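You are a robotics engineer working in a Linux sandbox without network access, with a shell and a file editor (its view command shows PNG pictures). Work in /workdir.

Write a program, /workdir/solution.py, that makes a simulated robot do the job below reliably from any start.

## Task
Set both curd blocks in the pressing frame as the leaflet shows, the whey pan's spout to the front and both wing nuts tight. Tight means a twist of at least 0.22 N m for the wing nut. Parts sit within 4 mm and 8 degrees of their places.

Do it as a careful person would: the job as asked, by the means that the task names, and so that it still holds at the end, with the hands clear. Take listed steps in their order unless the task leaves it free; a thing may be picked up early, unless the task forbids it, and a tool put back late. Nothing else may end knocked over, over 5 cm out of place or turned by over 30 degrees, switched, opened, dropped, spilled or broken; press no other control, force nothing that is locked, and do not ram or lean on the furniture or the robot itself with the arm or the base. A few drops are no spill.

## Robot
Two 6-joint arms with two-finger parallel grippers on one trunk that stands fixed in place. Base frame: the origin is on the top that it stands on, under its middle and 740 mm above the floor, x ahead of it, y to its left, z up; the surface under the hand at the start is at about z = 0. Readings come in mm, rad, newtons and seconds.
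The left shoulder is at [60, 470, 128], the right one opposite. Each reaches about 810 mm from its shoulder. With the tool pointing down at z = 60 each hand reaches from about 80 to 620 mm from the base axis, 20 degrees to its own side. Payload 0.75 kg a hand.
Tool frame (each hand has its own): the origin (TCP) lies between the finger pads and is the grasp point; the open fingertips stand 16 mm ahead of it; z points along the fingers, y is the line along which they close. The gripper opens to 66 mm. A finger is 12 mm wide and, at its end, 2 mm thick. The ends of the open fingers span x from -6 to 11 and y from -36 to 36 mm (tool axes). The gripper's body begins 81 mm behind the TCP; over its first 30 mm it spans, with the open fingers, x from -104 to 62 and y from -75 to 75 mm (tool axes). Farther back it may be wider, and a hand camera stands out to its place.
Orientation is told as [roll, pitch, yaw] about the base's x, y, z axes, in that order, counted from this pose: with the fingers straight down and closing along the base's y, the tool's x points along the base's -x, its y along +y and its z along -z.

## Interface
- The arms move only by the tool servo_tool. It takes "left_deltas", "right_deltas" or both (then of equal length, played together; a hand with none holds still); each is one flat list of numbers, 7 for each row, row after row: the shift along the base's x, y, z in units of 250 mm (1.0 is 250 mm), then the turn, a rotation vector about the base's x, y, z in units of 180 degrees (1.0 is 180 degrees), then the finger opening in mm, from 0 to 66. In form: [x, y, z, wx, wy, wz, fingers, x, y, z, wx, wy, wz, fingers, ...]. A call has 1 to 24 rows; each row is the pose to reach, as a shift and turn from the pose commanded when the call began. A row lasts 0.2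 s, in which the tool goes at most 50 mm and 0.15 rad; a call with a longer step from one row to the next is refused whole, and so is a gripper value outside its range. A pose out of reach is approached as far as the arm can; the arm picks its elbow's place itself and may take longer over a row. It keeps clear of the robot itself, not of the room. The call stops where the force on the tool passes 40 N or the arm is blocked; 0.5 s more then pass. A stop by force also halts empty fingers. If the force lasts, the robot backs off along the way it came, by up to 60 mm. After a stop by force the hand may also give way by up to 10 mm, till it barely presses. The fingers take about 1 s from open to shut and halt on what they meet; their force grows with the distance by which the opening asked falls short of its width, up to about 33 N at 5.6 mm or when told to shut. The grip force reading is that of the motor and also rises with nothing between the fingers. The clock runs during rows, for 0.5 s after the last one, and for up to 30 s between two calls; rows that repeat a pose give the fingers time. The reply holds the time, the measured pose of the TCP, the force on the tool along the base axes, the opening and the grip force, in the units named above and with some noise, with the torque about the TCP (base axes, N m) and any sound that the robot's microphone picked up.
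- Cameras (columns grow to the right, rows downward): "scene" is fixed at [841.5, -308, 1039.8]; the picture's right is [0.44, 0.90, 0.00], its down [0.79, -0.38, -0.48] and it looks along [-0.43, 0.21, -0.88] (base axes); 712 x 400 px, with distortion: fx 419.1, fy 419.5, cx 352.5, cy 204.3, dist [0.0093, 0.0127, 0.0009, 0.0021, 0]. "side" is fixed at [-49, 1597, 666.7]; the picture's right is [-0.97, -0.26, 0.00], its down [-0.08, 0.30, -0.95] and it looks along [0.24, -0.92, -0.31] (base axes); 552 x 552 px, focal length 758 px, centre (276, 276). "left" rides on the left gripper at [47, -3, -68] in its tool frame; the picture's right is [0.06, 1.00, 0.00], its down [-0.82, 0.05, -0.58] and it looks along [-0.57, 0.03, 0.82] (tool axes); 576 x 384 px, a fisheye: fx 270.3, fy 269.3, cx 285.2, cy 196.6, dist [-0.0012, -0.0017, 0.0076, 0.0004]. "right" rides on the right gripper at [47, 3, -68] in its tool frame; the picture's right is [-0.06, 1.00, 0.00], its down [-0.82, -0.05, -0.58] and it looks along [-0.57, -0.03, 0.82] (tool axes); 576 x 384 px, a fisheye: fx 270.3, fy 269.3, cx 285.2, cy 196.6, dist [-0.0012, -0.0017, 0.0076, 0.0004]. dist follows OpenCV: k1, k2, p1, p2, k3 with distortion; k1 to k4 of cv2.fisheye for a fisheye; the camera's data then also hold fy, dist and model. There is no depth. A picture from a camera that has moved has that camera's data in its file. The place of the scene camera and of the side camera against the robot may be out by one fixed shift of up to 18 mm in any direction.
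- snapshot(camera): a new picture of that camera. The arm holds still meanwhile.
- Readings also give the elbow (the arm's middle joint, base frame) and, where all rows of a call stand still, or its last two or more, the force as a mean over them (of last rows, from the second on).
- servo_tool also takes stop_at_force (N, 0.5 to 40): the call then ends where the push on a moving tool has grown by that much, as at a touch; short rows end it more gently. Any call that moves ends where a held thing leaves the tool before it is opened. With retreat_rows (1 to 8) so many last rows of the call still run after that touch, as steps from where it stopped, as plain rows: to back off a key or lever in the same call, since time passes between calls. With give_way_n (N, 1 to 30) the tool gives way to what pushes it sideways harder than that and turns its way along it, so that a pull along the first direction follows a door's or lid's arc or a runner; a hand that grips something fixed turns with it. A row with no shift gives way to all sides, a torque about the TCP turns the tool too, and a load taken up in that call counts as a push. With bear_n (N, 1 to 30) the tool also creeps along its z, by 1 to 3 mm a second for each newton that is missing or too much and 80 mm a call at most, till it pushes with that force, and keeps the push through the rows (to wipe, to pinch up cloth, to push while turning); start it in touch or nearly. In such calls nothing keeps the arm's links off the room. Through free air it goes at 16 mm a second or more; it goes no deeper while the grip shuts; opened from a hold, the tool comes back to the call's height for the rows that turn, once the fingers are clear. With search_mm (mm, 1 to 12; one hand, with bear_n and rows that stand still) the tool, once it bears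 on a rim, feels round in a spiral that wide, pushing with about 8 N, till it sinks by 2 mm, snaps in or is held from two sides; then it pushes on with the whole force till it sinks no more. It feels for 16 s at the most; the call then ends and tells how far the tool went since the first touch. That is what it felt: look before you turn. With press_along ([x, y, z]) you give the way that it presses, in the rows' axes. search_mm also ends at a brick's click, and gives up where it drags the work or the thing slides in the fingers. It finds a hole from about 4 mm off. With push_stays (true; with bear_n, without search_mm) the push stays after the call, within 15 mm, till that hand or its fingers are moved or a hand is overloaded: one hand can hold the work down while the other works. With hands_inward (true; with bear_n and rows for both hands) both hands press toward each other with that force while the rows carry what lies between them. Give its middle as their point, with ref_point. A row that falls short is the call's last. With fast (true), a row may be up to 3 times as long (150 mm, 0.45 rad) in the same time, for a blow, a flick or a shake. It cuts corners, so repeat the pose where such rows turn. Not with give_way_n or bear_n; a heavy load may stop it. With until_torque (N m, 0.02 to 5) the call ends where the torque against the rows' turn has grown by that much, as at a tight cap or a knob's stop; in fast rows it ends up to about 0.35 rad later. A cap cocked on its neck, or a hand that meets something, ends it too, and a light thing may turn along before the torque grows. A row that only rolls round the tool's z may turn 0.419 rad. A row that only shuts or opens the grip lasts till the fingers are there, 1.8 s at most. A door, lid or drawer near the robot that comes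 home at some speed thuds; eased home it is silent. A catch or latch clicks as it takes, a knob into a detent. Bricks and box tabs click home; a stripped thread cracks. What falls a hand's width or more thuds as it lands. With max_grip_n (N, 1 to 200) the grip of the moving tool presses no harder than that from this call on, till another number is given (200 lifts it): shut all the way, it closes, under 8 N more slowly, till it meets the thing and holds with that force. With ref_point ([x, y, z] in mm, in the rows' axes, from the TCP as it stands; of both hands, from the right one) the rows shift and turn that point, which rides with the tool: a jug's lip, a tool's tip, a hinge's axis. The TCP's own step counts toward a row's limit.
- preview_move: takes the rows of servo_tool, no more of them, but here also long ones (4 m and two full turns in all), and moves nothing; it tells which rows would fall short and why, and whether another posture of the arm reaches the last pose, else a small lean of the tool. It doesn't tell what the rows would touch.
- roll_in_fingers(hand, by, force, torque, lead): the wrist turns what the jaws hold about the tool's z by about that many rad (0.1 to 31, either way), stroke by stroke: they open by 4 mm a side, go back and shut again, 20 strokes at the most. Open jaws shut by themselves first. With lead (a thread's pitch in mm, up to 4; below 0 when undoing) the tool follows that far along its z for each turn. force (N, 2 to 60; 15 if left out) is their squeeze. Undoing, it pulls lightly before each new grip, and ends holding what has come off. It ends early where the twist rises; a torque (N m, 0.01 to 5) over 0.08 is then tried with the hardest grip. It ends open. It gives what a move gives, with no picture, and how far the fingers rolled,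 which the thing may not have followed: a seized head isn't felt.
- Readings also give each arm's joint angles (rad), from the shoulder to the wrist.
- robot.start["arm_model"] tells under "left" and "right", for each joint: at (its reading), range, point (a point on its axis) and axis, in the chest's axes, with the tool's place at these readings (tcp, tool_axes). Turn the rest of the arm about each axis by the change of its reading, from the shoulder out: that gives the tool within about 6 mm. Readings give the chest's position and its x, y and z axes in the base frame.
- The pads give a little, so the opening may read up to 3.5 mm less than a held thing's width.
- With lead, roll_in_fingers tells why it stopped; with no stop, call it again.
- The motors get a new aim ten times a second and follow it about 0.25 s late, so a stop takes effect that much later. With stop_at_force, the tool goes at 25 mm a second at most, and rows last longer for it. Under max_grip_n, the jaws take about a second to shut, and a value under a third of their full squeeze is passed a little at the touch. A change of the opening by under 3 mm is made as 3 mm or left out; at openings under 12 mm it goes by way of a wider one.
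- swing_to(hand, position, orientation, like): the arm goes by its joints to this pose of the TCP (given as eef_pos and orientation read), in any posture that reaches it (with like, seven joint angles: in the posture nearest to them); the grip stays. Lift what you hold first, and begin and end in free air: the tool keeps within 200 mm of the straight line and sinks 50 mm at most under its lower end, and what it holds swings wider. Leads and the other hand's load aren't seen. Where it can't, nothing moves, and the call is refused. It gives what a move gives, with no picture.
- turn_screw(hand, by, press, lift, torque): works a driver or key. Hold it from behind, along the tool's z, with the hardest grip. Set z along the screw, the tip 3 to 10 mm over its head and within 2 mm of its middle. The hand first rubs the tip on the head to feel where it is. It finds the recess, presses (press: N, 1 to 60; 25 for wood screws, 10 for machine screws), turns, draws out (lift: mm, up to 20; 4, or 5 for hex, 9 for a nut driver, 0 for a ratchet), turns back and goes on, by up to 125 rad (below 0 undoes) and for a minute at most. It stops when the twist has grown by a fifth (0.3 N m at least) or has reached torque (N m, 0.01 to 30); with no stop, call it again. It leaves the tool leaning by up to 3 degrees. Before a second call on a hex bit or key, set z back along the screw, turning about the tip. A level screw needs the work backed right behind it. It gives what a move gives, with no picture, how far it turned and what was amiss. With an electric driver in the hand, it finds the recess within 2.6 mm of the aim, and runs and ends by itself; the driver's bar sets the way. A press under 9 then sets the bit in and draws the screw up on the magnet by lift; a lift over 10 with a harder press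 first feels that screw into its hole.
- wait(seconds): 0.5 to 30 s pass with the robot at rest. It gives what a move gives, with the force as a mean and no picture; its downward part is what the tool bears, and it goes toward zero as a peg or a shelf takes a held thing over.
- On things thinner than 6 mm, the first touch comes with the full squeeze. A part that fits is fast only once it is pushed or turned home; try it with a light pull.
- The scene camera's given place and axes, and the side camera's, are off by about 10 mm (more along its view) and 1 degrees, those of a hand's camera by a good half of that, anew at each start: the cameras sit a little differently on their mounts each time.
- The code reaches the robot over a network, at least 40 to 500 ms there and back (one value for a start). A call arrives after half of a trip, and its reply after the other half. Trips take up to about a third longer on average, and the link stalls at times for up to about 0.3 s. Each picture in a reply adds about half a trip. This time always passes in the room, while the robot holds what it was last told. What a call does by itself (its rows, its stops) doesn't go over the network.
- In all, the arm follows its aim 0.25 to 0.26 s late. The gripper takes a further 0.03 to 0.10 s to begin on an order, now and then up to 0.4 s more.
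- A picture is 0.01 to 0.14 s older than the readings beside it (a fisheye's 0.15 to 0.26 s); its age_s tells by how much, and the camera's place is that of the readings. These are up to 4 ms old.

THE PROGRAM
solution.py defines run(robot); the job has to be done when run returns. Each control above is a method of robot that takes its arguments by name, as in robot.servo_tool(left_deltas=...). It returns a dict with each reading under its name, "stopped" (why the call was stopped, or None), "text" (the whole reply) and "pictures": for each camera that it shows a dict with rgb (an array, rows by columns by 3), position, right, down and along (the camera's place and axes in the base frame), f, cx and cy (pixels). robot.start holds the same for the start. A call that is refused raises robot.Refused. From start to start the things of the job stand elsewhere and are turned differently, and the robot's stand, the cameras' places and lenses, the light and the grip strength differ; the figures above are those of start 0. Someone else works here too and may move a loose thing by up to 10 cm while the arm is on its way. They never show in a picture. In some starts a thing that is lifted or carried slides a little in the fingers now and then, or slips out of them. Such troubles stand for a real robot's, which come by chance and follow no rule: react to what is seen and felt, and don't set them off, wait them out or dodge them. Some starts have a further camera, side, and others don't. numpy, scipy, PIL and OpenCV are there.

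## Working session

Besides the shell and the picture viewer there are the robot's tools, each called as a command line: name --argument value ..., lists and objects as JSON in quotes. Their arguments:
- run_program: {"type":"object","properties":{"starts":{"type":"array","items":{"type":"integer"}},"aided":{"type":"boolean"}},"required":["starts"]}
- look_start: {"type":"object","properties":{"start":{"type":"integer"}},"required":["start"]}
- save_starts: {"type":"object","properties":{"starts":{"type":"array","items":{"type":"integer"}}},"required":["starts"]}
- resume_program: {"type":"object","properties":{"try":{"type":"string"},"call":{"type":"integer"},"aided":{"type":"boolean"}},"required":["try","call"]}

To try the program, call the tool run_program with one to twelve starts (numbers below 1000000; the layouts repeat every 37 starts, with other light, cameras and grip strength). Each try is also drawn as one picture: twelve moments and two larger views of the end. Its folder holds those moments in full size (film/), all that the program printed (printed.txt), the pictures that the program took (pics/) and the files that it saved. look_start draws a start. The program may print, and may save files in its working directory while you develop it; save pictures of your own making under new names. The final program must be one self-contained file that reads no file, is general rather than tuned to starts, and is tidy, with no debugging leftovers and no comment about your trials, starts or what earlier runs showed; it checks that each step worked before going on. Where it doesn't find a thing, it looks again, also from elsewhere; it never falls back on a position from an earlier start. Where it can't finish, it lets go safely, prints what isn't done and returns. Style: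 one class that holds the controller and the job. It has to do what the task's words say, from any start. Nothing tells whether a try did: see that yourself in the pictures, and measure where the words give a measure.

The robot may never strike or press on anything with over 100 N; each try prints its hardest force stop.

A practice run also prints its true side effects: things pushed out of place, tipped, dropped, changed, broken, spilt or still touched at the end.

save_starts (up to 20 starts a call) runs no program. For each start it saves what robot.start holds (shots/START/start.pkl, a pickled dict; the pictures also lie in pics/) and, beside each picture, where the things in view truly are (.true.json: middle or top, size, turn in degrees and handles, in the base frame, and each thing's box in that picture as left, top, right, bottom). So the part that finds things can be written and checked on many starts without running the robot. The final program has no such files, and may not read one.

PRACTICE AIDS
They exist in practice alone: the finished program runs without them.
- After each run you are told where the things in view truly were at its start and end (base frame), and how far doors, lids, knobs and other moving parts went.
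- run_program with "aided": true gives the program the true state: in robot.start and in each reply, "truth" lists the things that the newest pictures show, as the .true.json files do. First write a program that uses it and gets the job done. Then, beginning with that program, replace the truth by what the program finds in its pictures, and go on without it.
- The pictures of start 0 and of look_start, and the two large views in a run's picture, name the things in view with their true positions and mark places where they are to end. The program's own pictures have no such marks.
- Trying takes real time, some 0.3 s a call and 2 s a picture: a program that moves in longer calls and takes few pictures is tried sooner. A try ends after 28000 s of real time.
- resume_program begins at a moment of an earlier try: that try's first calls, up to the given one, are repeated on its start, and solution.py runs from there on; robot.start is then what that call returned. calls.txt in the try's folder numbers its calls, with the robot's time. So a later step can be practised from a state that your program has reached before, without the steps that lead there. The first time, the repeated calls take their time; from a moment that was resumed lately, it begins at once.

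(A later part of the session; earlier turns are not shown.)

```bash
cd /workdir; cat src/3_sight.py
```

```text
# ---------------------------------------------------------------- the controller

JOINT_ERROR = np.array([0.02, 0.01, 0.01, 0.05, 0.04, 0.05])
JOINT_SLACK = np.array([0.0015, 0.0015, 0.0015, 0.004, 0.004, 0.004])
MOUNT_ERROR = np.array([3.5, 3.5, 6, 0.008, 0.008, 0.008])
ROW_UNITS = np.array([250, 250, 250, np.pi, np.pi, np.pi])

# Where a hand looks round from: azimuth and radius from its shoulder, and roll.
OUTLOOKS = ((0.45, 330, 0), (-0.2, 300, 0), (0.5, 170, 0), (1.3, 280, 0), (0.9, 360, 0))
MORE_OUTLOOKS = ((1.9, 170, 0), (0.65, 400, 0.6), (0.1, 400, -0.5), (-0.6, 190, 0),
                 (1.1, 170, -0.5))
TALLEST_PART = 68.0
PACES = (12, 36, 14)
APPROACH = 30.0
RELAY_COST = 1.5

# A nut is turned by its wings, with the fingers half open like a fork. They turn freely by
# FORK_PLAY from square across the wings, and the wrist turns up to STROKE_END either way.
FORK_OPENING, FORK_PLAY, STROKE_END = 28.0, 0.75, 2.3
FORK = shift(z=24) @ turn(Z_AXIS, ACROSS) @ DOWNWARD
PITCH = 1.5
TIGHT_TWIST = 0.5


class Slipped(Exception):
    """The held thing has left the fingers."""


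class Stuck(Exception):
    """The job cannot go on."""


class CurdPress:
    """Sees, plans, moves the arms and does the job."""

    def __init__(self, robot):
        self.robot = robot
        blocks = (slice(first, first + 6) for first in itertools.count(0, 6))
        self.things = [Record(kind=kind, shape=form, block=next(blocks), base=None, parent=None,
                              trust=-1, fallen=False, votes=0, failures=[])
                       for kind, form in SHAPES.items() for _ in range(form.count)]
        self.frame, self.leaflet, self.pan = self.things[:3]
        self.installed, self.tightened = [], []
        self.arms = [Record(kind='arm', side=side, offset=next(blocks), slack=next(blocks),
                            camera=Record(kind='camera', block=next(blocks)), joints=None,
                            table_colour=None, fingers=FULL_OPENING, load=None, calibrated=False,
                            adrift=True)
                     for side in SHOULDERS]
        size = next(blocks).start
        self.state, self.doubt = np.zeros(size), np.zeros((size, size))
        self.take_readings(robot.start)
        for arm in self.arms:
            picture = robot.start['pictures'][arm.side]
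            height, width = picture['rgb'].shape[:2]
            cells = np.stack(np.mgrid[:height:CELL, :width:CELL][::-1], -1) + (CELL - 1) / 2
            arm.rays = pixel_rays(picture, cells).reshape(-1, 3)
            arm.lit = np.linalg.norm(cells - (width / 2, height / 2), axis=2) < IMAGE_CIRCLE
            arm.mount = inverse(arm.reading) @ camera_frame(picture)
            axes = np.kron(np.eye(2), arm.mount[:3, :3])
            self.admit(arm.camera, arm.mount, arm, axes * MOUNT_ERROR)
            self.doubt[arm.offset, arm.offset] = np.diag(JOINT_ERROR ** 2)
            self.doubt[arm.slack, arm.slack] = np.diag(JOINT_SLACK ** 2)
            arm.aim, arm.leads = arm.reading, LEADS.copy()
            arm.lead_doubt = LEAD_DOUBT[:, None] ** 2 * np.eye(2)

    # ------------------------------------------------------------ the estimate

    def take_readings(self, reply):
        for arm in self.arms:
            joints = np.delete(reply[arm.side + '_joint angles'], 2) * JOINT_SIGNS[arm.side]
            if arm.joints is not None:
                self.loosen_arm(arm, np.abs(joints - arm.joints).sum())
            rotation = Rotation.from_euler('xyz', reply[arm.side + '_orientation']).as_matrix()
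            arm.reading = pose(reply[arm.side + '_eef_pos'], rotation) @ DOWNWARD
            arm.joints, arm.opening = joints, reply[arm.side + '_grip_width']
            arm.force = np.array(reply[arm.side + '_wrist_force'])
            arm.torque = np.array(reply[arm.side + '_torque'])

    def loosen_arm(self, arm, travel):
        """The play of the joints is forgotten as the arm moves."""
        kept = np.exp(-travel)
        self.state[arm.slack] *= kept
        self.doubt[arm.slack] *= kept
        self.doubt[:, arm.slack] *= kept
        self.doubt[arm.slack, arm.slack] += np.diag(JOINT_SLACK ** 2 * (1 - kept ** 2))

    def loosen_waist(self, arm):
        """Allows for an error of the arm's first joint, which would turn all that it has seen."""
        way = np.zeros(len(self.state))
        way[arm.offset.start] = JOINT_ERROR[0]
        for thing in self.known():
            lever = self.pose_of(thing)[:3, 3] - SHOULDERS[arm.side]
            way[thing.block] = np.r_[np.cross(Z_AXIS, lever), Z_AXIS] * JOINT_ERROR[0]
        self.doubt += np.outer(way, way)

    def admit(self, thing, base, parent, spread):
        """Starts the estimate of a thing anew, at the pose base in its parent's axes."""
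        thing.base, thing.parent = base, parent
        self.state[thing.block] = self.doubt[thing.block] = self.doubt[:, thing.block] = 0
        self.loosen(thing, spread)

    def loosen(self, thing, spread):
        """Adds doubt: six standard deviations, or a matrix with one likely change a column."""
        spread = np.diag(spread) if np.ndim(spread) == 1 else spread
        self.doubt[thing.block, thing.block] += spread @ spread.T

    def drift(self, thing, distance, angle):
        """Allows that the thing has slid and turned by about so much on what it rests on."""
        turns = thing.shape.period or toppled(thing.base)
        self.loosen(thing, (distance, distance, 0, 0, 0, angle if turns else 0))

    def hand_over(self, thing, parent):
        """From now on the thing rides with another parent; what is known of it is kept."""
        motion = self.influence(thing) - self.influence(parent)
        thing.base = inverse(self.pose_of(parent)) @ self.pose_of(thing)
        thing.parent, self.state[thing.block] = parent, 0
        change = np.eye(len(self.state))
        change[thing.block] = np.linalg.solve(self.influence(thing)[:, thing.block], motion)
        self.doubt = change @ self.doubt @ change.T

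    def known(self):
        return [thing for thing in self.things if thing.base is not None]

    def joint_errors(self, arm):
        return self.state[arm.offset] + self.state[arm.slack]

    def pose_of(self, item):
        """The true pose of a tool, a camera or a thing."""
        if item is None:
            return np.eye(4)
        if item.kind == 'arm':
            rest = inverse(chain(item.side, item.joints)[-1]) @ item.reading
            return chain(item.side, item.joints + self.joint_errors(item))[-1] @ rest
        return self.pose_of(item.parent) @ self.local_pose(item)

    def local_pose(self, thing):
        return nudged(thing.base, self.state[thing.block])

    def influence(self, item):
        """How each number of the state moves the item, as (motion at the origin, turn)."""
        result = np.zeros((6, len(self.state)))
        if item is not None and item.kind == 'arm':
            frames = chain(item.side, item.joints + self.joint_errors(item))
            result[:, item.offset] = result[:, item.slack] = joint_twists(frames)
        elif item is not None:
            result, parent = self.influence(item.parent), self.pose_of(item.parent)
            block = np.kron(np.eye(2), parent[:3, :3])
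            origin = carry(parent, self.local_pose(item)[:3, 3])
            block[:3, 3:] = cross_matrix(origin) @ block[3:, 3:]
            result[:, item.block] = block
        return result

    def other(self, arm):
        return self.arms[arm is self.arms[0]]

    def posture(self, arm):
        """The true joint angles."""
        return solve_joints(arm.side, arm.reading) + self.joint_errors(arm)

    def bodies(self, arm, without=None):
        """All that stands around this arm, as (shape, pose): the things, then the robot."""
        other = self.other(arm)
        links = chain(other.side, self.posture(other))
        return ([(thing.shape, self.pose_of(thing))
                 for thing in self.known() if thing is not without]
                + [(FINGERS[side], links[6] @ shift(y=side * other.opening / 2)) for side in SIDES]
                + [(PALM, links[6]), (LIMB, links[3]), (LIMB, links[1] @ shift(z=300)),
                   (FIXTURES, np.eye(4))])

    # ------------------------------------------------------------ sight

    def take_picture(self, arm):
        picture = self.robot.snapshot(camera=arm.side)['pictures'][arm.side]
        self.loosen_arm(arm, 0.03)
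        shot = Record(arm=arm, lens=picture, image=picture['rgb'].astype(np.float32))
        self.mask_fingers(shot)
        features = colour_features(picture['rgb'])
        cells = features[CELL // 2::CELL, CELL // 2::CELL][shot.open]
        green = cells[(cells[:, 0] > 4) & (cells[:, 1] < -0.05) & (cells[:, 1] > -0.4)
                      & (cells[:, 2] < -0.04) & (cells[:, 2] > -0.5)]
        if len(green) > 150 or arm.table_colour is None:
            arm.table_colour = np.median(green if len(green) else cells, 0)
        shot.likely = likelihoods(features - arm.table_colour)
        shot.grey = unit(np.exp([arm.table_colour[1] + 0.1, 0, arm.table_colour[2] + 0.11]))
        return shot

    def cell_owners(self, shot, bodies):
        camera = self.pose_of(shot.arm.camera)
        owner = cast(camera[:3, 3], shot.arm.rays @ camera[:3, :3].T, bodies)[1]
        return owner.reshape(shot.arm.lit.shape)

    def mask_fingers(self, shot):
        tool, half = self.pose_of(shot.arm), shot.arm.opening / 2
        fingers = [(FINGERS[side], tool @ shift(y=side * half)) for side in SIDES]
        free = (self.cell_owners(shot, fingers) < 0) & shot.arm.lit
        shot.open = cv2.erode(free.astype(np.uint8), np.ones((3, 3)), borderValue=0) > 0

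    def trace(self, shot, item, samples):
        """An outline in the picture from rows of point, tangent and outward direction."""
        view = inverse(self.pose_of(shot.arm.camera)) @ self.pose_of(item)
        points = samples[:, :3]
        pixels, along, out = (project(shot.lens, carry(view, points + 0.1 * way))
                              for way in (0, samples[:, 3:6], samples[:, 6:9]))
        normals = unit(along - pixels)[:, ::-1] * (1, -1)
        normals *= np.sign(((out - pixels) * normals).sum(1))[:, None]
        return Record(item=item, points=points, pixels=pixels, normals=normals,
                      inner=samples[:, 9].astype(int), outer=np.full(len(points), TABLE))

    @staticmethod
    def select(outline, keep):
        for name in ('points', 'pixels', 'normals', 'inner', 'outer'):
            setattr(outline, name, getattr(outline, name)[keep])

    def finger_outline(self, shot):
        rows = []
        for side, (first, last, outward, count) in itertools.product(SIDES, FINGER_EDGES):
            along = unit(np.subtract(last, first))
            out = unit(np.cross(along, np.subtract(first, shot.arm.mount[:3, 3]))) * outward
            for point in np.linspace(first, last, count + 2)[1:-1] + (0, shot.arm.opening / 2, 0):
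                rows.append(np.r_[np.r_[point, along, out] * np.tile((1, side, 1), 3), BLACK])
        return self.trace(shot, shot.arm, np.array(rows))

    def outlines(self, shot, items):
        """The outlines that the items should show, each point with the materials beside it."""
        if not items or items[0] is shot.arm:
            return [self.finger_outline(shot) for _ in items]
        camera, result = self.pose_of(shot.arm.camera), []
        for thing in items:
            eye = carry(inverse(self.pose_of(thing)), camera[:3, 3])
            spacing = max(np.linalg.norm(eye - thing.shape.middle), 70) * 4 / shot.lens['f']
            pieces = [(silhouette(solid, eye, spacing), solid.material)
                      for solid in thing.shape.solids if solid.material != OTHER]
            outline = self.trace(shot, thing, np.vstack(
                [np.c_[piece, np.full(len(piece), material)] for piece, material in pieces]))
            seen = in_view(shot, outline.pixels)
            outline.share = seen.mean()
            self.select(outline, seen)
            result.append(outline)
        where = np.vstack([o.pixels[:, None] + o.normals[:, None] * [[-2.2], [-.8], [.8], [2.2]]
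                           for o in result])
        rays = pixel_rays(shot.lens, where).reshape(-1, 3) @ camera[:3, :3].T
        cuts = np.cumsum([len(outline.points) for outline in result])[:-1]
        materials, owners = (np.split(a.reshape(-1, 4), cuts)
                             for a in cast(camera[:3, 3], rays, self.bodies(shot.arm)))
        numbers = [id(thing) for thing in self.known()]
        for outline, material, owner in zip(result, materials, owners):
            outline.outer = material[:, 3]
            self.select(outline, (owner[:, 1] == numbers.index(id(outline.item)))
                        & (material[:, 0] == outline.inner) & (material[:, 1] == outline.inner)
                        & (material[:, 2] == outline.outer) & (outline.outer != outline.inner)
                        & ~np.isin([outline.inner, outline.outer], (WHITE, CREAM)).all(0))
        return [outline for outline in result if len(outline.points) >= 6]

    def linearise(self, shot, outline):
        """The outline's pixels now, how they change with a relative twist, and its distances."""
        camera = self.pose_of(shot.arm.camera)
        world = carry(self.pose_of(outline.item), outline.points)
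        local = carry(inverse(camera), world)
        pixels = project(shot.lens, local)
        slopes = (project(shot.lens, local[:, None] + 0.01 * camera[:3, :3]) - pixels[:, None])
        slopes = slopes.transpose(0, 2, 1) * 100
        slopes = np.concatenate([slopes, np.cross(world[:, None], slopes)], 2)
        return pixels, slopes, np.linalg.norm(local, axis=1)

    def sweep(self, shot, outlines, doubt):
        """Tries a grid along the three widest directions of doubt and moves the estimate to the
        best fit. Gives the doubt that is left and that fit, or None if there is no need."""
        camera = self.influence(shot.arm.camera)
        outlines = [outline for outline in outlines if outline.item is not self.leaflet] or outlines
        slopes = np.vstack([self.linearise(shot, o)[1] @ (self.influence(o.item) - camera)
                            for o in outlines])
        columns = [np.concatenate([getattr(outline, name) for outline in outlines])
                   for name in ('pixels', 'normals', 'inner', 'outer')]
        pick = np.nonzero((columns[2] != SHINY) & (columns[3] != SHINY))[0]
        if len(pick) < 10:
            return None
        pick = pick[::len(pick) // 140 + 1]
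        pixels, normals, inner, outer = (column[pick] for column in columns)
        slopes = slopes[pick].reshape(-1, len(self.state))
        variances, modes = np.linalg.eigh(slopes @ doubt @ slopes.T)
        peaks = np.linalg.norm(modes.reshape(len(pixels), 2, -1), axis=1).max(0)
        widths = np.sqrt(np.maximum(variances, 0)) * peaks
        top = np.argsort(-widths)[:3]
        if widths[top[0]] < 2.5:
            return None
        steps = np.maximum(widths[top] * 0.28, 3.5)
        counts = np.rint(2.8 * widths[top] / steps)
        grid = np.array(list(itertools.product(*(np.arange(-n, n + 1) for n in counts)))) * steps
        grid = grid[np.linalg.norm(grid / (widths[top] + 0.1), axis=1) < 3.5]
        moved = (grid @ (modes[:, top] / peaks[top]).T).reshape(len(grid), -1, 2) + pixels
        score = 0
        for side in SIDES:
            where = moved + side * normals * (2.5 if side < 0 else 0.5 * steps[0] + 1)
            score = score + side * contrast(shot, outer, inner, where) / 4
        if outlines[0].item is not shot.arm:
            score = score * in_view(shot, moved)
        score = score.mean(1)
        best = np.argmax(score * (1 - 0.01 * ((grid / (widths[top] + 0.1)) ** 2).sum(1)))
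        rows = (modes[:, top] * peaks[top]).T @ slopes
        gain = doubt @ rows.T / (widths[top] ** 2 + (0.5 * steps) ** 2)
        self.state = self.state + gain @ grid[best] * (1 + (0.5 * steps / widths[top]).min() ** 2)
        return doubt - gain @ rows @ doubt, score[best]

    def solve(self, shot, outlines, prior, tolerance):
        """One step of the Kalman update from matched edges; gives the doubt that is left."""
        camera = self.influence(shot.arm.camera)
        information, pull = np.zeros_like(self.doubt), np.zeros_like(self.state)
        for outline in outlines:
            pixels, slopes, distances = self.linearise(shot, outline)
            miss = ((pixels - outline.found) * outline.normals).sum(1)
            noise = np.hypot(0.6, 0.25 * shot.lens['f'] / distances)
            trust = np.clip((outline.score - 0.15) / 0.35, 0, 1)
            weight = trust / noise ** 2 / (1 + (miss / (noise * tolerance)) ** 2) ** 1.5
            weight[outline.inner == SHINY] *= 0.4
            sure = (outline.inner != SHINY) & (outline.outer != SHINY)
            outline.count = sure.sum()
            outline.support = trust[sure & (np.abs(miss) < 2.2 * noise)].sum() / max(sure.sum(), 1)
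            # A whole outline may be shifted or swollen a little by light and blur.
            rows = np.c_[(slopes * outline.normals[..., None]).sum(1), outline.normals, noise]
            square, slope = rows.T @ (rows * weight[:, None]), rows.T @ (weight * miss)
            shared = square[:6, 6:] @ np.linalg.inv(square[6:, 6:] + np.diag((12., 12., 4.)))
            square, slope = square[:6, :6] - shared @ square[6:, :6], slope[:6] - shared @ slope[6:]
            motion = self.influence(outline.item) - camera
            information += motion.T @ square @ motion
            pull += motion.T @ (square @ motion @ (self.state - prior) - slope)
        doubt = np.linalg.solve(np.eye(len(prior)) + self.doubt @ information, self.doubt)
        self.state = prior + doubt @ pull
        return (doubt + doubt.T) / 2

    def fit(self, shot, items, least=0.4):
        """Fits the items to the picture, and keeps what those with enough support tell.
        Gives their outlines, each with its support."""
        prior, doubt = self.state.copy(), self.doubt
        outlines = self.outlines(shot, items)
        for _ in range(5):
            swept = self.sweep(shot, outlines, doubt) if outlines else None
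            if swept is None:
                break
            doubt, outlines = swept[0], self.outlines(shot, items)
        for reach in (6, 3, 2):
            if reach < 6:
                outlines = self.outlines(shot, items)
            for outline in outlines:
                match_edges(shot, outline, reach)
            for tolerance in (reach * 0.8, reach * 0.6):
                self.solve(shot, outlines, prior, tolerance)
        self.solve(shot, outlines, prior, 1.2)
        self.doubt = self.solve(shot, [o for o in outlines if o.support >= least], prior, 1.2)
        return outlines

    def sway(self, thing):
        """The ways in which a thing may have moved, one a column: by 1 mm, or tipping by as much.
        A thing that is held tips most easily about the fingers' pads."""
        frame = self.local_pose(thing)
        axes, pivot = frame[:3, :3].T * 0.025, carry(frame, thing.shape.middle)
        if thing.parent is not None and thing.parent.kind == 'arm':
            across = np.cross(Y_AXIS, frame[:3, 2])
            axes, pivot = [0.02 * Y_AXIS, 0.008 * across, 0.015 * frame[:3, 2]], PAD_MIDDLE
        spins = [np.r_[np.cross(axis, frame[:3, 3] - pivot), axis]
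                 for axis in axes[:3 if thing.shape.period else 2]]
        return np.c_[np.eye(6)[:, :3], np.transpose(spins)]

    def fit_best(self, shot, cases, judge, enough):
        """Fits all things for each case, a handicap and a function that prepares the estimate,
        until judge() finds a fit good enough. Keeps the best."""
        best, before = None, (self.state, self.doubt, [thing.base for thing in self.things])

        def restore(state, doubt, bases):
            self.state, self.doubt = state.copy(), doubt.copy()
            for thing, base in zip(self.things, bases):
                thing.base = base

        for handicap, prepare in cases:
            restore(*before)
            prepare()
            shot.seen = {id(outline.item): outline for outline in self.fit(shot, self.known())}
            score = judge() - handicap
            if best is None or score > best[0]:
                best = score, shot.seen, self.state, self.doubt, [t.base for t in self.things]
            if score > enough:
                break
        shot.seen = best[1]
        restore(*best[2:])

    def look(self, arm, watched=None, elsewhere=None):
        """Takes a picture and updates the estimate; shot.seen tells how well each thing fits.
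        A watched thing may have been jolted, or, if the fit is much better, lie at the pose
        elsewhere. Otherwise, where nothing fits, the arm may be other than believed."""
        shot = self.take_picture(arm)
        for thing in self.known():
            if thing.kind in HANDLING:
                self.drift(thing, 0.1, 0.001)
            elif thing is self.leaflet:
                self.loosen(thing, (3, 3, 1, 0.004, 0.004, 0.01))

        def jolt():
            if elsewhere is not None:
                self.admit(watched, elsewhere, watched.parent, np.zeros(6))
            self.loosen(watched, 4 * self.sway(watched))

        def unsettle():
            self.doubt[arm.offset, arm.offset] += np.diag(JOINT_ERROR / 2) ** 2

        def agreement():
            supports = [o.support for o in shot.seen.values() if o.count > 12 and o.item.trust > 0]
            return np.mean(supports) if len(supports) > 1 else 1.0

        if watched:
            cases = [(0, tuple), (0.08 if elsewhere is None else 0.3, jolt)]
            self.fit_best(shot, cases, lambda: self.support(shot, watched, 0.45), 0.92)
        else:
            self.fit_best(shot, [(0, tuple), (0.25, unsettle)], agreement, 0.5)
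        for outline in shot.seen.values():
            thing = outline.item
            if thing.parent is None and outline.count > 12:
                if outline.support > 0.75:
                    thing.trust = min(thing.trust + 1, 3)
                elif outline.support < 0.5 and outline.share > 0.4:
                    thing.trust = max(thing.trust - (2 if outline.share > 0.8 else 1), 0)
        if self.pan.parent is None and self.support(shot, self.pan) > 0.45:
            self.check_spout(shot)
        return shot

    def check_spout(self, shot):
        """Counts votes on which side of the pan shows its spout, and turns its model to suit."""
        pan, camera = self.pan, self.pose_of(shot.arm.camera)
        marks = np.array([(side * x, y, 2) for side in SIDES for x in (58, 64, 70) for y in (-4, 4)])
        points = carry(self.pose_of(pan), marks)
        pixels = project(shot.lens, carry(inverse(camera), points))
        clear = cast(camera[:3, 3], unit(points - camera[:3, 3]), self.bodies(shot.arm, pan))[1] < 0
        votes = -np.sign(marks[:, 0]) * contrast(shot, STEEL, TABLE, pixels)
        pan.votes += votes[clear & in_view(shot, pixels)].sum()
        if pan.votes < -3:
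            pan.base, pan.votes = pan.base @ turn(Z_AXIS, np.pi), -pan.votes

    def calibrate_fingers(self, shot):
        """Finds where the camera sits on the hand from where the fingers show."""
        outlines = self.fit(shot, [shot.arm], 0.5)
        self.mask_fingers(shot)
        return outlines[0].support >= 0.5

    def blobs(self, shot, thing):
        """Patches of the thing's material that no other thing explains, as points on the table."""
        form = thing.shape
        own = shot.likely[form.solids[0].material]
        rivals = shot.likely[[TABLE, OTHER]].sum(0) + 0.15 * shot.likely[WOOD:SHINY].sum(0)
        chance = own / (own + rivals)
        chance = cv2.resize(chance, shot.open.shape[::-1], interpolation=cv2.INTER_AREA)
        taken = (self.cell_owners(shot, self.bodies(shot.arm, thing)) >= 0).astype(np.uint8)
        camera = self.pose_of(shot.arm.camera)
        rays = (shot.arm.rays @ camera[:3, :3].T).reshape(*chance.shape, 3)
        depth = (camera[2, 3] - form.solids[0].middle[2]) / np.maximum(-rays[..., 2], 1e-3)
        spots = camera[:2, 3] + rays[..., :2] * depth[..., None]
        free = ((chance > 0.4) & shot.open & (cv2.dilate(taken, np.ones((3, 3))) == 0)
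                & (depth < 560 + form.size)
                & np.all((spots > TABLE_TOP[0]) & (spots < TABLE_TOP[1]), 2))
        count, labels = cv2.connectedComponents(free.astype(np.uint8))
        areas = np.bincount(labels.ravel(), ((depth * CELL / shot.lens['f']) ** 2).ravel())
        return [spots[labels == label] for label in np.argsort(-areas)
                if label and 0.15 < areas[label] / form.size ** 2 < 14][:6]

    @staticmethod
    def guesses(thing, spots, rest):
        """Poses in which the thing could lie on a patch, toppled by the angle rest."""
        form, centred = thing.shape, shift(*-thing.shape.middle[:2])
        if rest:
            yaws, centred = np.arange(12 if rest < 3 else 1) * np.pi / 6, resting(thing.kind, rest)
        elif thing.kind == 'leaflet':
            yaws = [-0.3, 0, 0.3]
        elif form.size < 50 or not form.period:
            yaws = np.arange(0, form.period or 0.1, np.pi / 6)
        else:
            axis = np.linalg.eigh(np.cov(spots.T))[1][:, 0]
            yaws = np.arctan2(axis[1], axis[0]) + np.arange(0, form.period, np.pi / 2)
        return [shift(*spots.mean(0)) @ turn(Z_AXIS, yaw) @ centred for yaw in yaws]

    def try_patch(self, shot, thing, spots):
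        """Takes the thing to lie on the patch if its outline fits there better than before."""
        state, doubt, before = self.state.copy(), self.doubt.copy(), (thing.base, thing.parent)
        width, starts = max(0.25 * thing.shape.size, 0.5 * spots.std(0).max()), []

        def suppose(guess):
            self.state, self.doubt = state.copy(), doubt.copy()
            self.admit(thing, guess, None, (0, 0, 0.1, 0.002, 0.002, 0))
            self.drift(thing, width, 0.15)

        for rest in [0, *(TOPPLING[thing.kind].rests if thing.fallen else ())]:
            ranking = []
            for guess in self.guesses(thing, spots, rest):
                suppose(guess)
                outlines = self.outlines(shot, [thing])
                swept = self.sweep(shot, outlines, self.doubt) if outlines else None
                if swept is not None and swept[1] > 0.2:
                    ranking.append((swept[1], self.pose_of(thing)))
            starts += [guess for _, guess in sorted(ranking, key=lambda entry: -entry[0])[:3]]
        best, least = None, max(0.72, self.support(shot, thing) + (0.04 if thing.fallen else 0.15))
        share, count = (0.45, 60) if thing.kind in ('frame', 'leaflet') else (0.7, 12)
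        for guess in starts:
            suppose(guess)
            for outline in self.fit(shot, [thing]):
                if outline.share > share and outline.count > count and outline.support > least:
                    best, least = (outline, self.state, self.doubt, guess), outline.support
        if best is None:
            self.state, self.doubt, (thing.base, thing.parent) = state, doubt, before
            return False
        shot.seen[id(thing)], self.state, self.doubt, thing.base = best
        thing.trust, thing.votes = 1, 0
        return True

    @staticmethod
    def support(shot, thing, unseen=0.0):
        """What share of the thing's outline the picture bears out."""
        return shot.seen[id(thing)].support if id(thing) in shot.seen else unseen

    def discover(self, shot):
        """Seeks in the picture the things whose places are not known or not confirmed."""
        tried = set()
        for thing in sorted(self.things, key=lambda thing: thing.trust):
            doubted = thing.trust < 2 and self.support(shot, thing) < 0.7
            if thing.fallen and thing.parent is None and id(thing) in shot.seen:
                doubted = self.support(shot, thing) < 0.95
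            if doubted and (thing.kind, thing.fallen) not in tried:
                patches = self.blobs(shot, thing)
                if not any(self.try_patch(shot, thing, spots) for spots in patches):
                    tried.add((thing.kind, thing.fallen))
```

```bash
cd /workdir; cat src/4_motion.py src/5_plan.py
```

```text
    # ------------------------------------------------------------ motion

    def command(self, arm, aims, opening, **options):
        """Sends poses of the tool, one a row, and keeps track of what the motors are aimed at.
        Gives the reason if the move was stopped."""
        arm.fingers = opening
        for first in range(0, len(aims), 24):
            rows = [np.r_[difference(aim, arm.aim) / ROW_UNITS, opening]
                    for aim in aims[first:first + 24]]
            reply = self.robot.servo_tool(
                **{arm.side + '_deltas': np.concatenate(rows).tolist()}, **options)
            self.take_readings(reply)
            arm.aim = aims[first + len(rows) - 1]
            if 'now the measured' in reply['text']:
                arm.aim = arm.reading
            stopped = reply['stopped'] or 'out of reach' in reply['text'] and 'out of reach'
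            arm.adrift = arm.adrift or bool(stopped)
            if arm.load and opening == 0 and (arm.opening < arm.least_width
                                              or 'left the tool' in reply['text']):
                raise Slipped
            if stopped:
                return stopped
        return None

    def relax(self, arm):
        """Aims the motors where their joints rest without pulling against their friction.
        After a stop their aim is not known, and only a move to a given pose settles it."""
        joints = solve_joints(arm.side, arm.reading)
        joints += (joint_loads(arm.side, joints) * arm.leads)[:, 0]
        joints = np.clip(joints, *JOINT_RANGE.T)
        aim = chain(arm.side, joints)[6]
        if not arm.adrift:
            self.command(arm, [aim], arm.fingers)
            return
        angles = Rotation.from_matrix((aim @ DOWNWARD)[:3, :3]).as_euler('xyz')
        try:
            self.take_readings(self.robot.swing_to(
                hand=arm.side, position=aim[:3, 3].tolist(), orientation=angles.tolist(),
                like=np.insert(joints * JOINT_SIGNS[arm.side], 2, 0).tolist()))
            arm.aim, arm.adrift = aim, False
        except self.robot.Refused:
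            pass

    def follow(self, arm, postures, hold=1, touching=False, **options):
        """Plays true postures, one a row, with each motor's aim leading by its joint's friction."""
        if arm.adrift:
            self.relax(arm)
        targets = [posture - self.joint_errors(arm) for posture in postures]
        targets = [solve_joints(arm.side, arm.reading)] + targets + targets[-1:] * hold
        lead, aims = solve_joints(arm.side, arm.aim) - targets[0], [arm.aim]
        for before, after in zip(targets, targets[1:]):
            sag, friction = (joint_loads(arm.side, after) * arm.leads).T
            lead = np.clip(lead + 20 * (after - before), sag - friction, sag + friction)
            for target in [before] * (len(aims) == 1) + [after]:
                aims += steps_between(aims[-1], chain(arm.side, target + lead)[6], 48, 0.145)
        stopped = self.command(arm, aims[1:], arm.fingers, **options)
        if not stopped and not touching:
            way = (lead - sag) / friction
            self.learn_leads(arm, np.where(np.abs(way) > 0.9, np.sign(way), 0))
        return stopped

    @staticmethod
    def learn_leads(arm, ways):
        """Corrects the sag and friction of the joints that were last turning, by their ways."""
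        reached = solve_joints(arm.side, arm.reading)
        leads, factors = solve_joints(arm.side, arm.aim) - reached, joint_loads(arm.side, reached)
        for joint in np.nonzero(ways)[0]:
            row = factors[joint] * (1, ways[joint])
            doubt = arm.lead_doubt[joint] + np.diag(0.1 * LEAD_DOUBT[joint]) ** 2
            spread = row @ doubt @ row + LEAD_SCATTER[joint] ** 2
            bound = 3 * np.sqrt(spread)
            surprise = np.clip(leads[joint] - row @ arm.leads[joint], -bound, bound)
            arm.leads[joint] += doubt @ row * surprise / spread
            arm.leads[joint, 1] = max(arm.leads[joint, 1], 0.3 * LEADS[joint, 1])
            arm.lead_doubt[joint] = doubt - np.outer(doubt @ row, doubt @ row) / spread

    @staticmethod
    def paced(side, postures, pace):
        """Postures a row apart along a path, starting and ending gently; pace is in mm a row."""
        postures = np.vstack([np.linspace(a, b, int(np.abs(b - a).max() / 0.1) + 1, False)
                              for a, b in zip(postures, postures[1:])] + [postures[-1]])
        tools = [chain(side, posture)[-1] for posture in postures]
        steps = np.array([difference(b, a) for a, b in zip(tools, tools[1:])])
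        rows = np.maximum(np.linalg.norm(steps[:, :3], axis=1) / pace,
                          np.linalg.norm(steps[:, 3:], axis=1) / 0.11)
        rows = np.r_[0, np.cumsum(rows + 1e-6)]
        count = int(rows[-1]) + (3 if rows[-1] > 1 else 1)
        speeds = np.minimum(np.minimum(np.arange(count) + 1, count - np.arange(count)), 3)
        marks = np.cumsum(speeds) / speeds.sum() * rows[-1]
        return np.array([np.interp(marks, rows, angles) for angles in postures.T]).T

    def travel(self, arm, *legs, **options):
        """Moves along legs of (postures, pace), slowing down between them."""
        rows = [self.posture(arm)]
        for postures, pace in legs:
            if len(postures):
                rows += list(self.paced(arm.side, [rows[-1], *postures], pace))
        return self.follow(arm, rows[1:], **options) if rows[1:] else None

    def glide(self, arm, goal, pace=12, **options):
        """Moves the tool to a pose along a straight line."""
        tools = steps_between(self.pose_of(arm), goal, 15, 0.08)
        return self.travel(arm, ([solve_joints(arm.side, tool) for tool in tools], pace), **options)

    def roll(self, arm, angle, opening, step=0.39, **options):
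        """Sets the fingers, then turns the last joint alone to this angle, by step a row."""
        change = angle - solve_joints(arm.side, arm.aim)[5]
        count = int(abs(change) / step) + 1
        aims = [arm.aim @ turn(Z_AXIS, change * k / count) for k in range(count + 1)]
        size = min(int(3.1 / step), 24)
        for first in range(0, count + 1, size):
            if self.command(arm, aims[first:first + size], opening, **options):
                return True
        return False

    def set_fingers(self, arm, opening, **options):
        return self.command(arm, [arm.aim] * 2, opening, **options)

    @staticmethod
    def outlook(arm, azimuth, radius, roll, tilt=-0.2):
        """A pose of the tool over the table, with the azimuth counted toward the other arm."""
        inward = 1 if arm.side == 'right' else -1
        return (shift(*SHOULDERS[arm.side][:2]) @ turn(Z_AXIS, inward * azimuth)
                @ shift(radius, 0, 290) @ turn(Z_AXIS, inward * roll) @ turn(Y_AXIS, -tilt)
                @ DOWNWARD)

    # ------------------------------------------------------------ planning

    @staticmethod
    def room(side, posture, opening, around, enough, load=None, floor=0.0, factor=1.0):
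        """How far the arm, and the points of its load, stay from the obstacles and the floor.
        The distance from the floor counts so many times."""
        links = chain(side, posture)
        fingers = [FINGER_SKINS[s] + (0, s * opening / 2, 0) for s in SIDES]
        groups = [(carry(links[6], np.vstack(fingers + ([] if load is None else [load]))), 0),
                  (carry(links[6], PALM_SKIN), 6), (carry(links[3], FOREARM_SKIN), 20)]
        for points, allowance in groups:
            enough = min(enough, factor * (points[:, 2].min() - floor - allowance))
            enough = clearance(points, around, enough + allowance) - allowance
        return enough

    def load_points(self, arm):
        return arm.load and carry(self.local_pose(arm.load), SKINS[arm.load.kind])

    def route(self, arm, goal):
        """A free way to a posture: out of the tight spot, across above the loose things, and in.
        Gives these three legs."""
        around, load = obstacles(self.bodies(arm, arm.load)), self.load_points(arm)
        opening = max(arm.opening, arm.fingers)

        def room(posture, enough, floor=0.0):
            return self.room(arm.side, posture, opening, around, enough, load, floor)

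        def free(first, last, margin):
            part, sweep = 0.0, np.abs(last - first) @ (700, 700, 500, 250, 250, 130) + 1
            while part < 1:
                gap = room(first + (last - first) * part, margin + 50, TALLEST_PART)
                if gap < margin:
                    return False
                part += (gap - margin + 14) / sweep
            return True

        def exits(posture, margin):
            tool, need = chain(arm.side, posture)[6], min(0.7 * room(posture, 12) - 0.5, 7)
            inward = unit((SHOULDERS[arm.side] - tool[:3, 3]) * (1, 1, 0))

            def climb(steps, start, length):
                for up in range(0, 301, 15):
                    steps = steps + [nearest_posture(arm.side, shift(z=up) @ start)] * (up > 0)
                    if up and room(steps[-1], 8) < need:
                        return
                    if room(steps[-1], margin, TALLEST_PART) >= margin:
                        yield length + up, steps
                    for way in (inward, -X_AXIS) if not length and up in (15, 60) else ():
                        row = [nearest_posture(arm.side, shift(*way * step + Z_AXIS * up) @ tool)
                               for step in range(20, 121, 20)]
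                        if all(room(step, 8) >= max(need, 6) for step in row):
                            aside = climb(steps + row, chain(arm.side, row[-1])[6], up + 150)
                            yield from itertools.islice(aside, 0, 9, 4)

            return climb([posture], tool, 0)

        for margin in (22, 12):
            ends = [sorted(exits(end, margin), key=lambda way: way[0])
                    for end in (self.posture(arm), goal)]
            pairs = sorted(itertools.product(*(ways[:1] + ways[2::2] for ways in ends)),
                           key=lambda pair: pair[0][0] + pair[1][0])
            for (_, out), (_, back) in pairs:
                if free(out[-1], back[-1], margin):
                    return out[1:], back[-1:], back[-2::-1]
        return None

    def strain(self, arm, tool):
        """How awkward a pose of the tool is for the arm; infinite if it cannot be had."""
        joints = solve_joints(arm.side, tool) - self.joint_errors(arm)
        if not within_range(joints, 0.08):
            return np.inf
        return (2 * max(0.95 - joints[2], 0) + 3 * max(0.7 - joints[2], 0)
                + 2 * max(0.7 - joints[4], 0) + 0.3 * abs(joints[3]) + 0.04 * joints[5] ** 2)

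    def stance(self, arm, thing, frame, grip, heights, around, limit):
        """The best turn of the thing, among those that look alike, for the hand to work at these
        heights over its pose. Gives its cost and that turn, or None if it exceeds the limit."""
        options = []
        step = np.pi if toppled(frame) else thing.shape.period or np.pi / 12
        for angle in np.arange(0, 2 * np.pi - 0.01, step):
            tool = frame @ turn(Z_AXIS, angle) @ grip.tool
            options.append((self.strain(arm, shift(z=heights[-1]) @ tool), angle, tool))
        best = limit, None
        for cost, angle, tool in sorted(options, key=lambda option: option[0]):
            if cost >= best[0]:
                break
            gap = 14
            for height in heights:
                posture = solve_joints(arm.side, shift(z=height) @ tool)
                gap = self.room(arm.side, posture, grip.opening, around, gap, factor=4)
                if gap < 1.5 or cost + 0.012 * (14 - gap) ** 2 >= best[0]:
                    break
            else:
                best = cost + 0.012 * (14 - gap) ** 2, angle
        return best

    def surroundings(self, thing):
        return obstacles([(other.shape, self.pose_of(other)) for other in self.known()
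                          if other is not thing] + [(FIXTURES, np.eye(4))])

    def plan_move(self, thing, source, seat, limit=5.0):
        """The cheapest arm and grip that take the thing from a pose to a seat, or None.
        Those that have failed with this thing before cost more."""
        best, target, around = None, self.seat_pose(seat), self.surroundings(thing)
        grips = (RIGHTING_GRIPS if toppled(source) else GRIPS)[thing.kind]
        for grip, arm in itertools.product(grips, self.arms):
            base = grip.cost + min(1.2, sum(0.2 + 0.3 * (failed.grip is grip)
                                            for failed in thing.failures if failed.arm is arm))
            if grip.tilt > seat.tilt:
                continue
            cost, start = self.stance(arm, thing, source, grip, (0, 15, APPROACH), around,
                                      limit - base)
            if start is not None:
                more, end = self.stance(arm, thing, target, grip, (seat.drop, seat.entry + 15),
                                        around, limit - base - cost)
                if end is not None:
                    limit = base + cost + more
                    best = Record(thing=thing, arm=arm, grip=grip, start=start, end=end,
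                                  seat=seat, cost=limit)
        return best

    def seat_pose(self, seat):
        return self.pose_of(seat.on) @ seat.place

    def free_seats(self, thing, rest=0.0):
        """Places on the table, well apart, where the thing could be put down, its top leaning
        away from the robot by the angle rest; the roomiest and handiest first."""
        around, places, seats = self.surroundings(thing), [], []
        yaws = np.arange(0, not rest and thing.shape.period or 0.1, np.pi / 4)
        for x, y, yaw in itertools.product(range(110, 480, 30), range(-330, 331, 30), yaws):
            place = shift(x, y) @ turn(Z_AXIS, yaw) @ resting(thing.kind, rest)
            gap = clearance(carry(place, SKINS[thing.kind]), around, 55)
            if gap > 22:
                places.append((0.01 * np.hypot(x - 210, 0.7 * y) - 0.03 * gap, place))
        for _, place in sorted(places, key=lambda entry: entry[0]):
            if all(np.linalg.norm(difference(place, seat.place) * (1, 1, 1, 0, 0, 80)) > 55
                   for seat in seats):
                seats.append(Record(on=None, place=place, entry=0, drop=0, play=8, tilt=1))
                yield seats[-1]

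    def plan_relay(self, thing, seat, limit, rest=0.0):
        """A move to a free place from which the thing can be taken on to its seat, or None."""
        best = None
        for number, stop in enumerate(self.free_seats(thing, rest)):
            onward = Record(cost=0) if rest else self.plan_move(thing, stop.place, seat, limit)
            first = onward and self.plan_move(thing, self.pose_of(thing), stop, limit - onward.cost)
            if first:
                best, limit = first, first.cost + onward.cost
            if number > (5 if best else 25):
                break
        return best

    def plan(self, things, seat):
        """The next move toward having one of the things on the seat, or None. A toppled thing
        is stood up on the table, a quarter turn at a time, or first laid top toward the robot."""
        upright = [thing for thing in things if not toppled(self.pose_of(thing))]
        plans = [self.plan_move(thing, self.pose_of(thing), seat) for thing in upright]
        best = min(filter(None, plans), key=lambda plan: plan.cost, default=None)
        if best and best.cost < RELAY_COST + 0.6:
            return best
        for thing in upright:
            relay = self.plan_relay(thing, seat, best.cost - RELAY_COST if best else 8.0)
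            if relay:
                return relay
        for thing in things:
            angle = lean(self.pose_of(thing))
            if thing.kind in TOPPLING and toppled(self.pose_of(thing)):
                best = (best or self.plan_relay(thing, seat, 6.0, (angle - ACROSS) * (angle > 1.9))
                        or self.plan_relay(thing, seat, 8.0, -angle))
        return best
```

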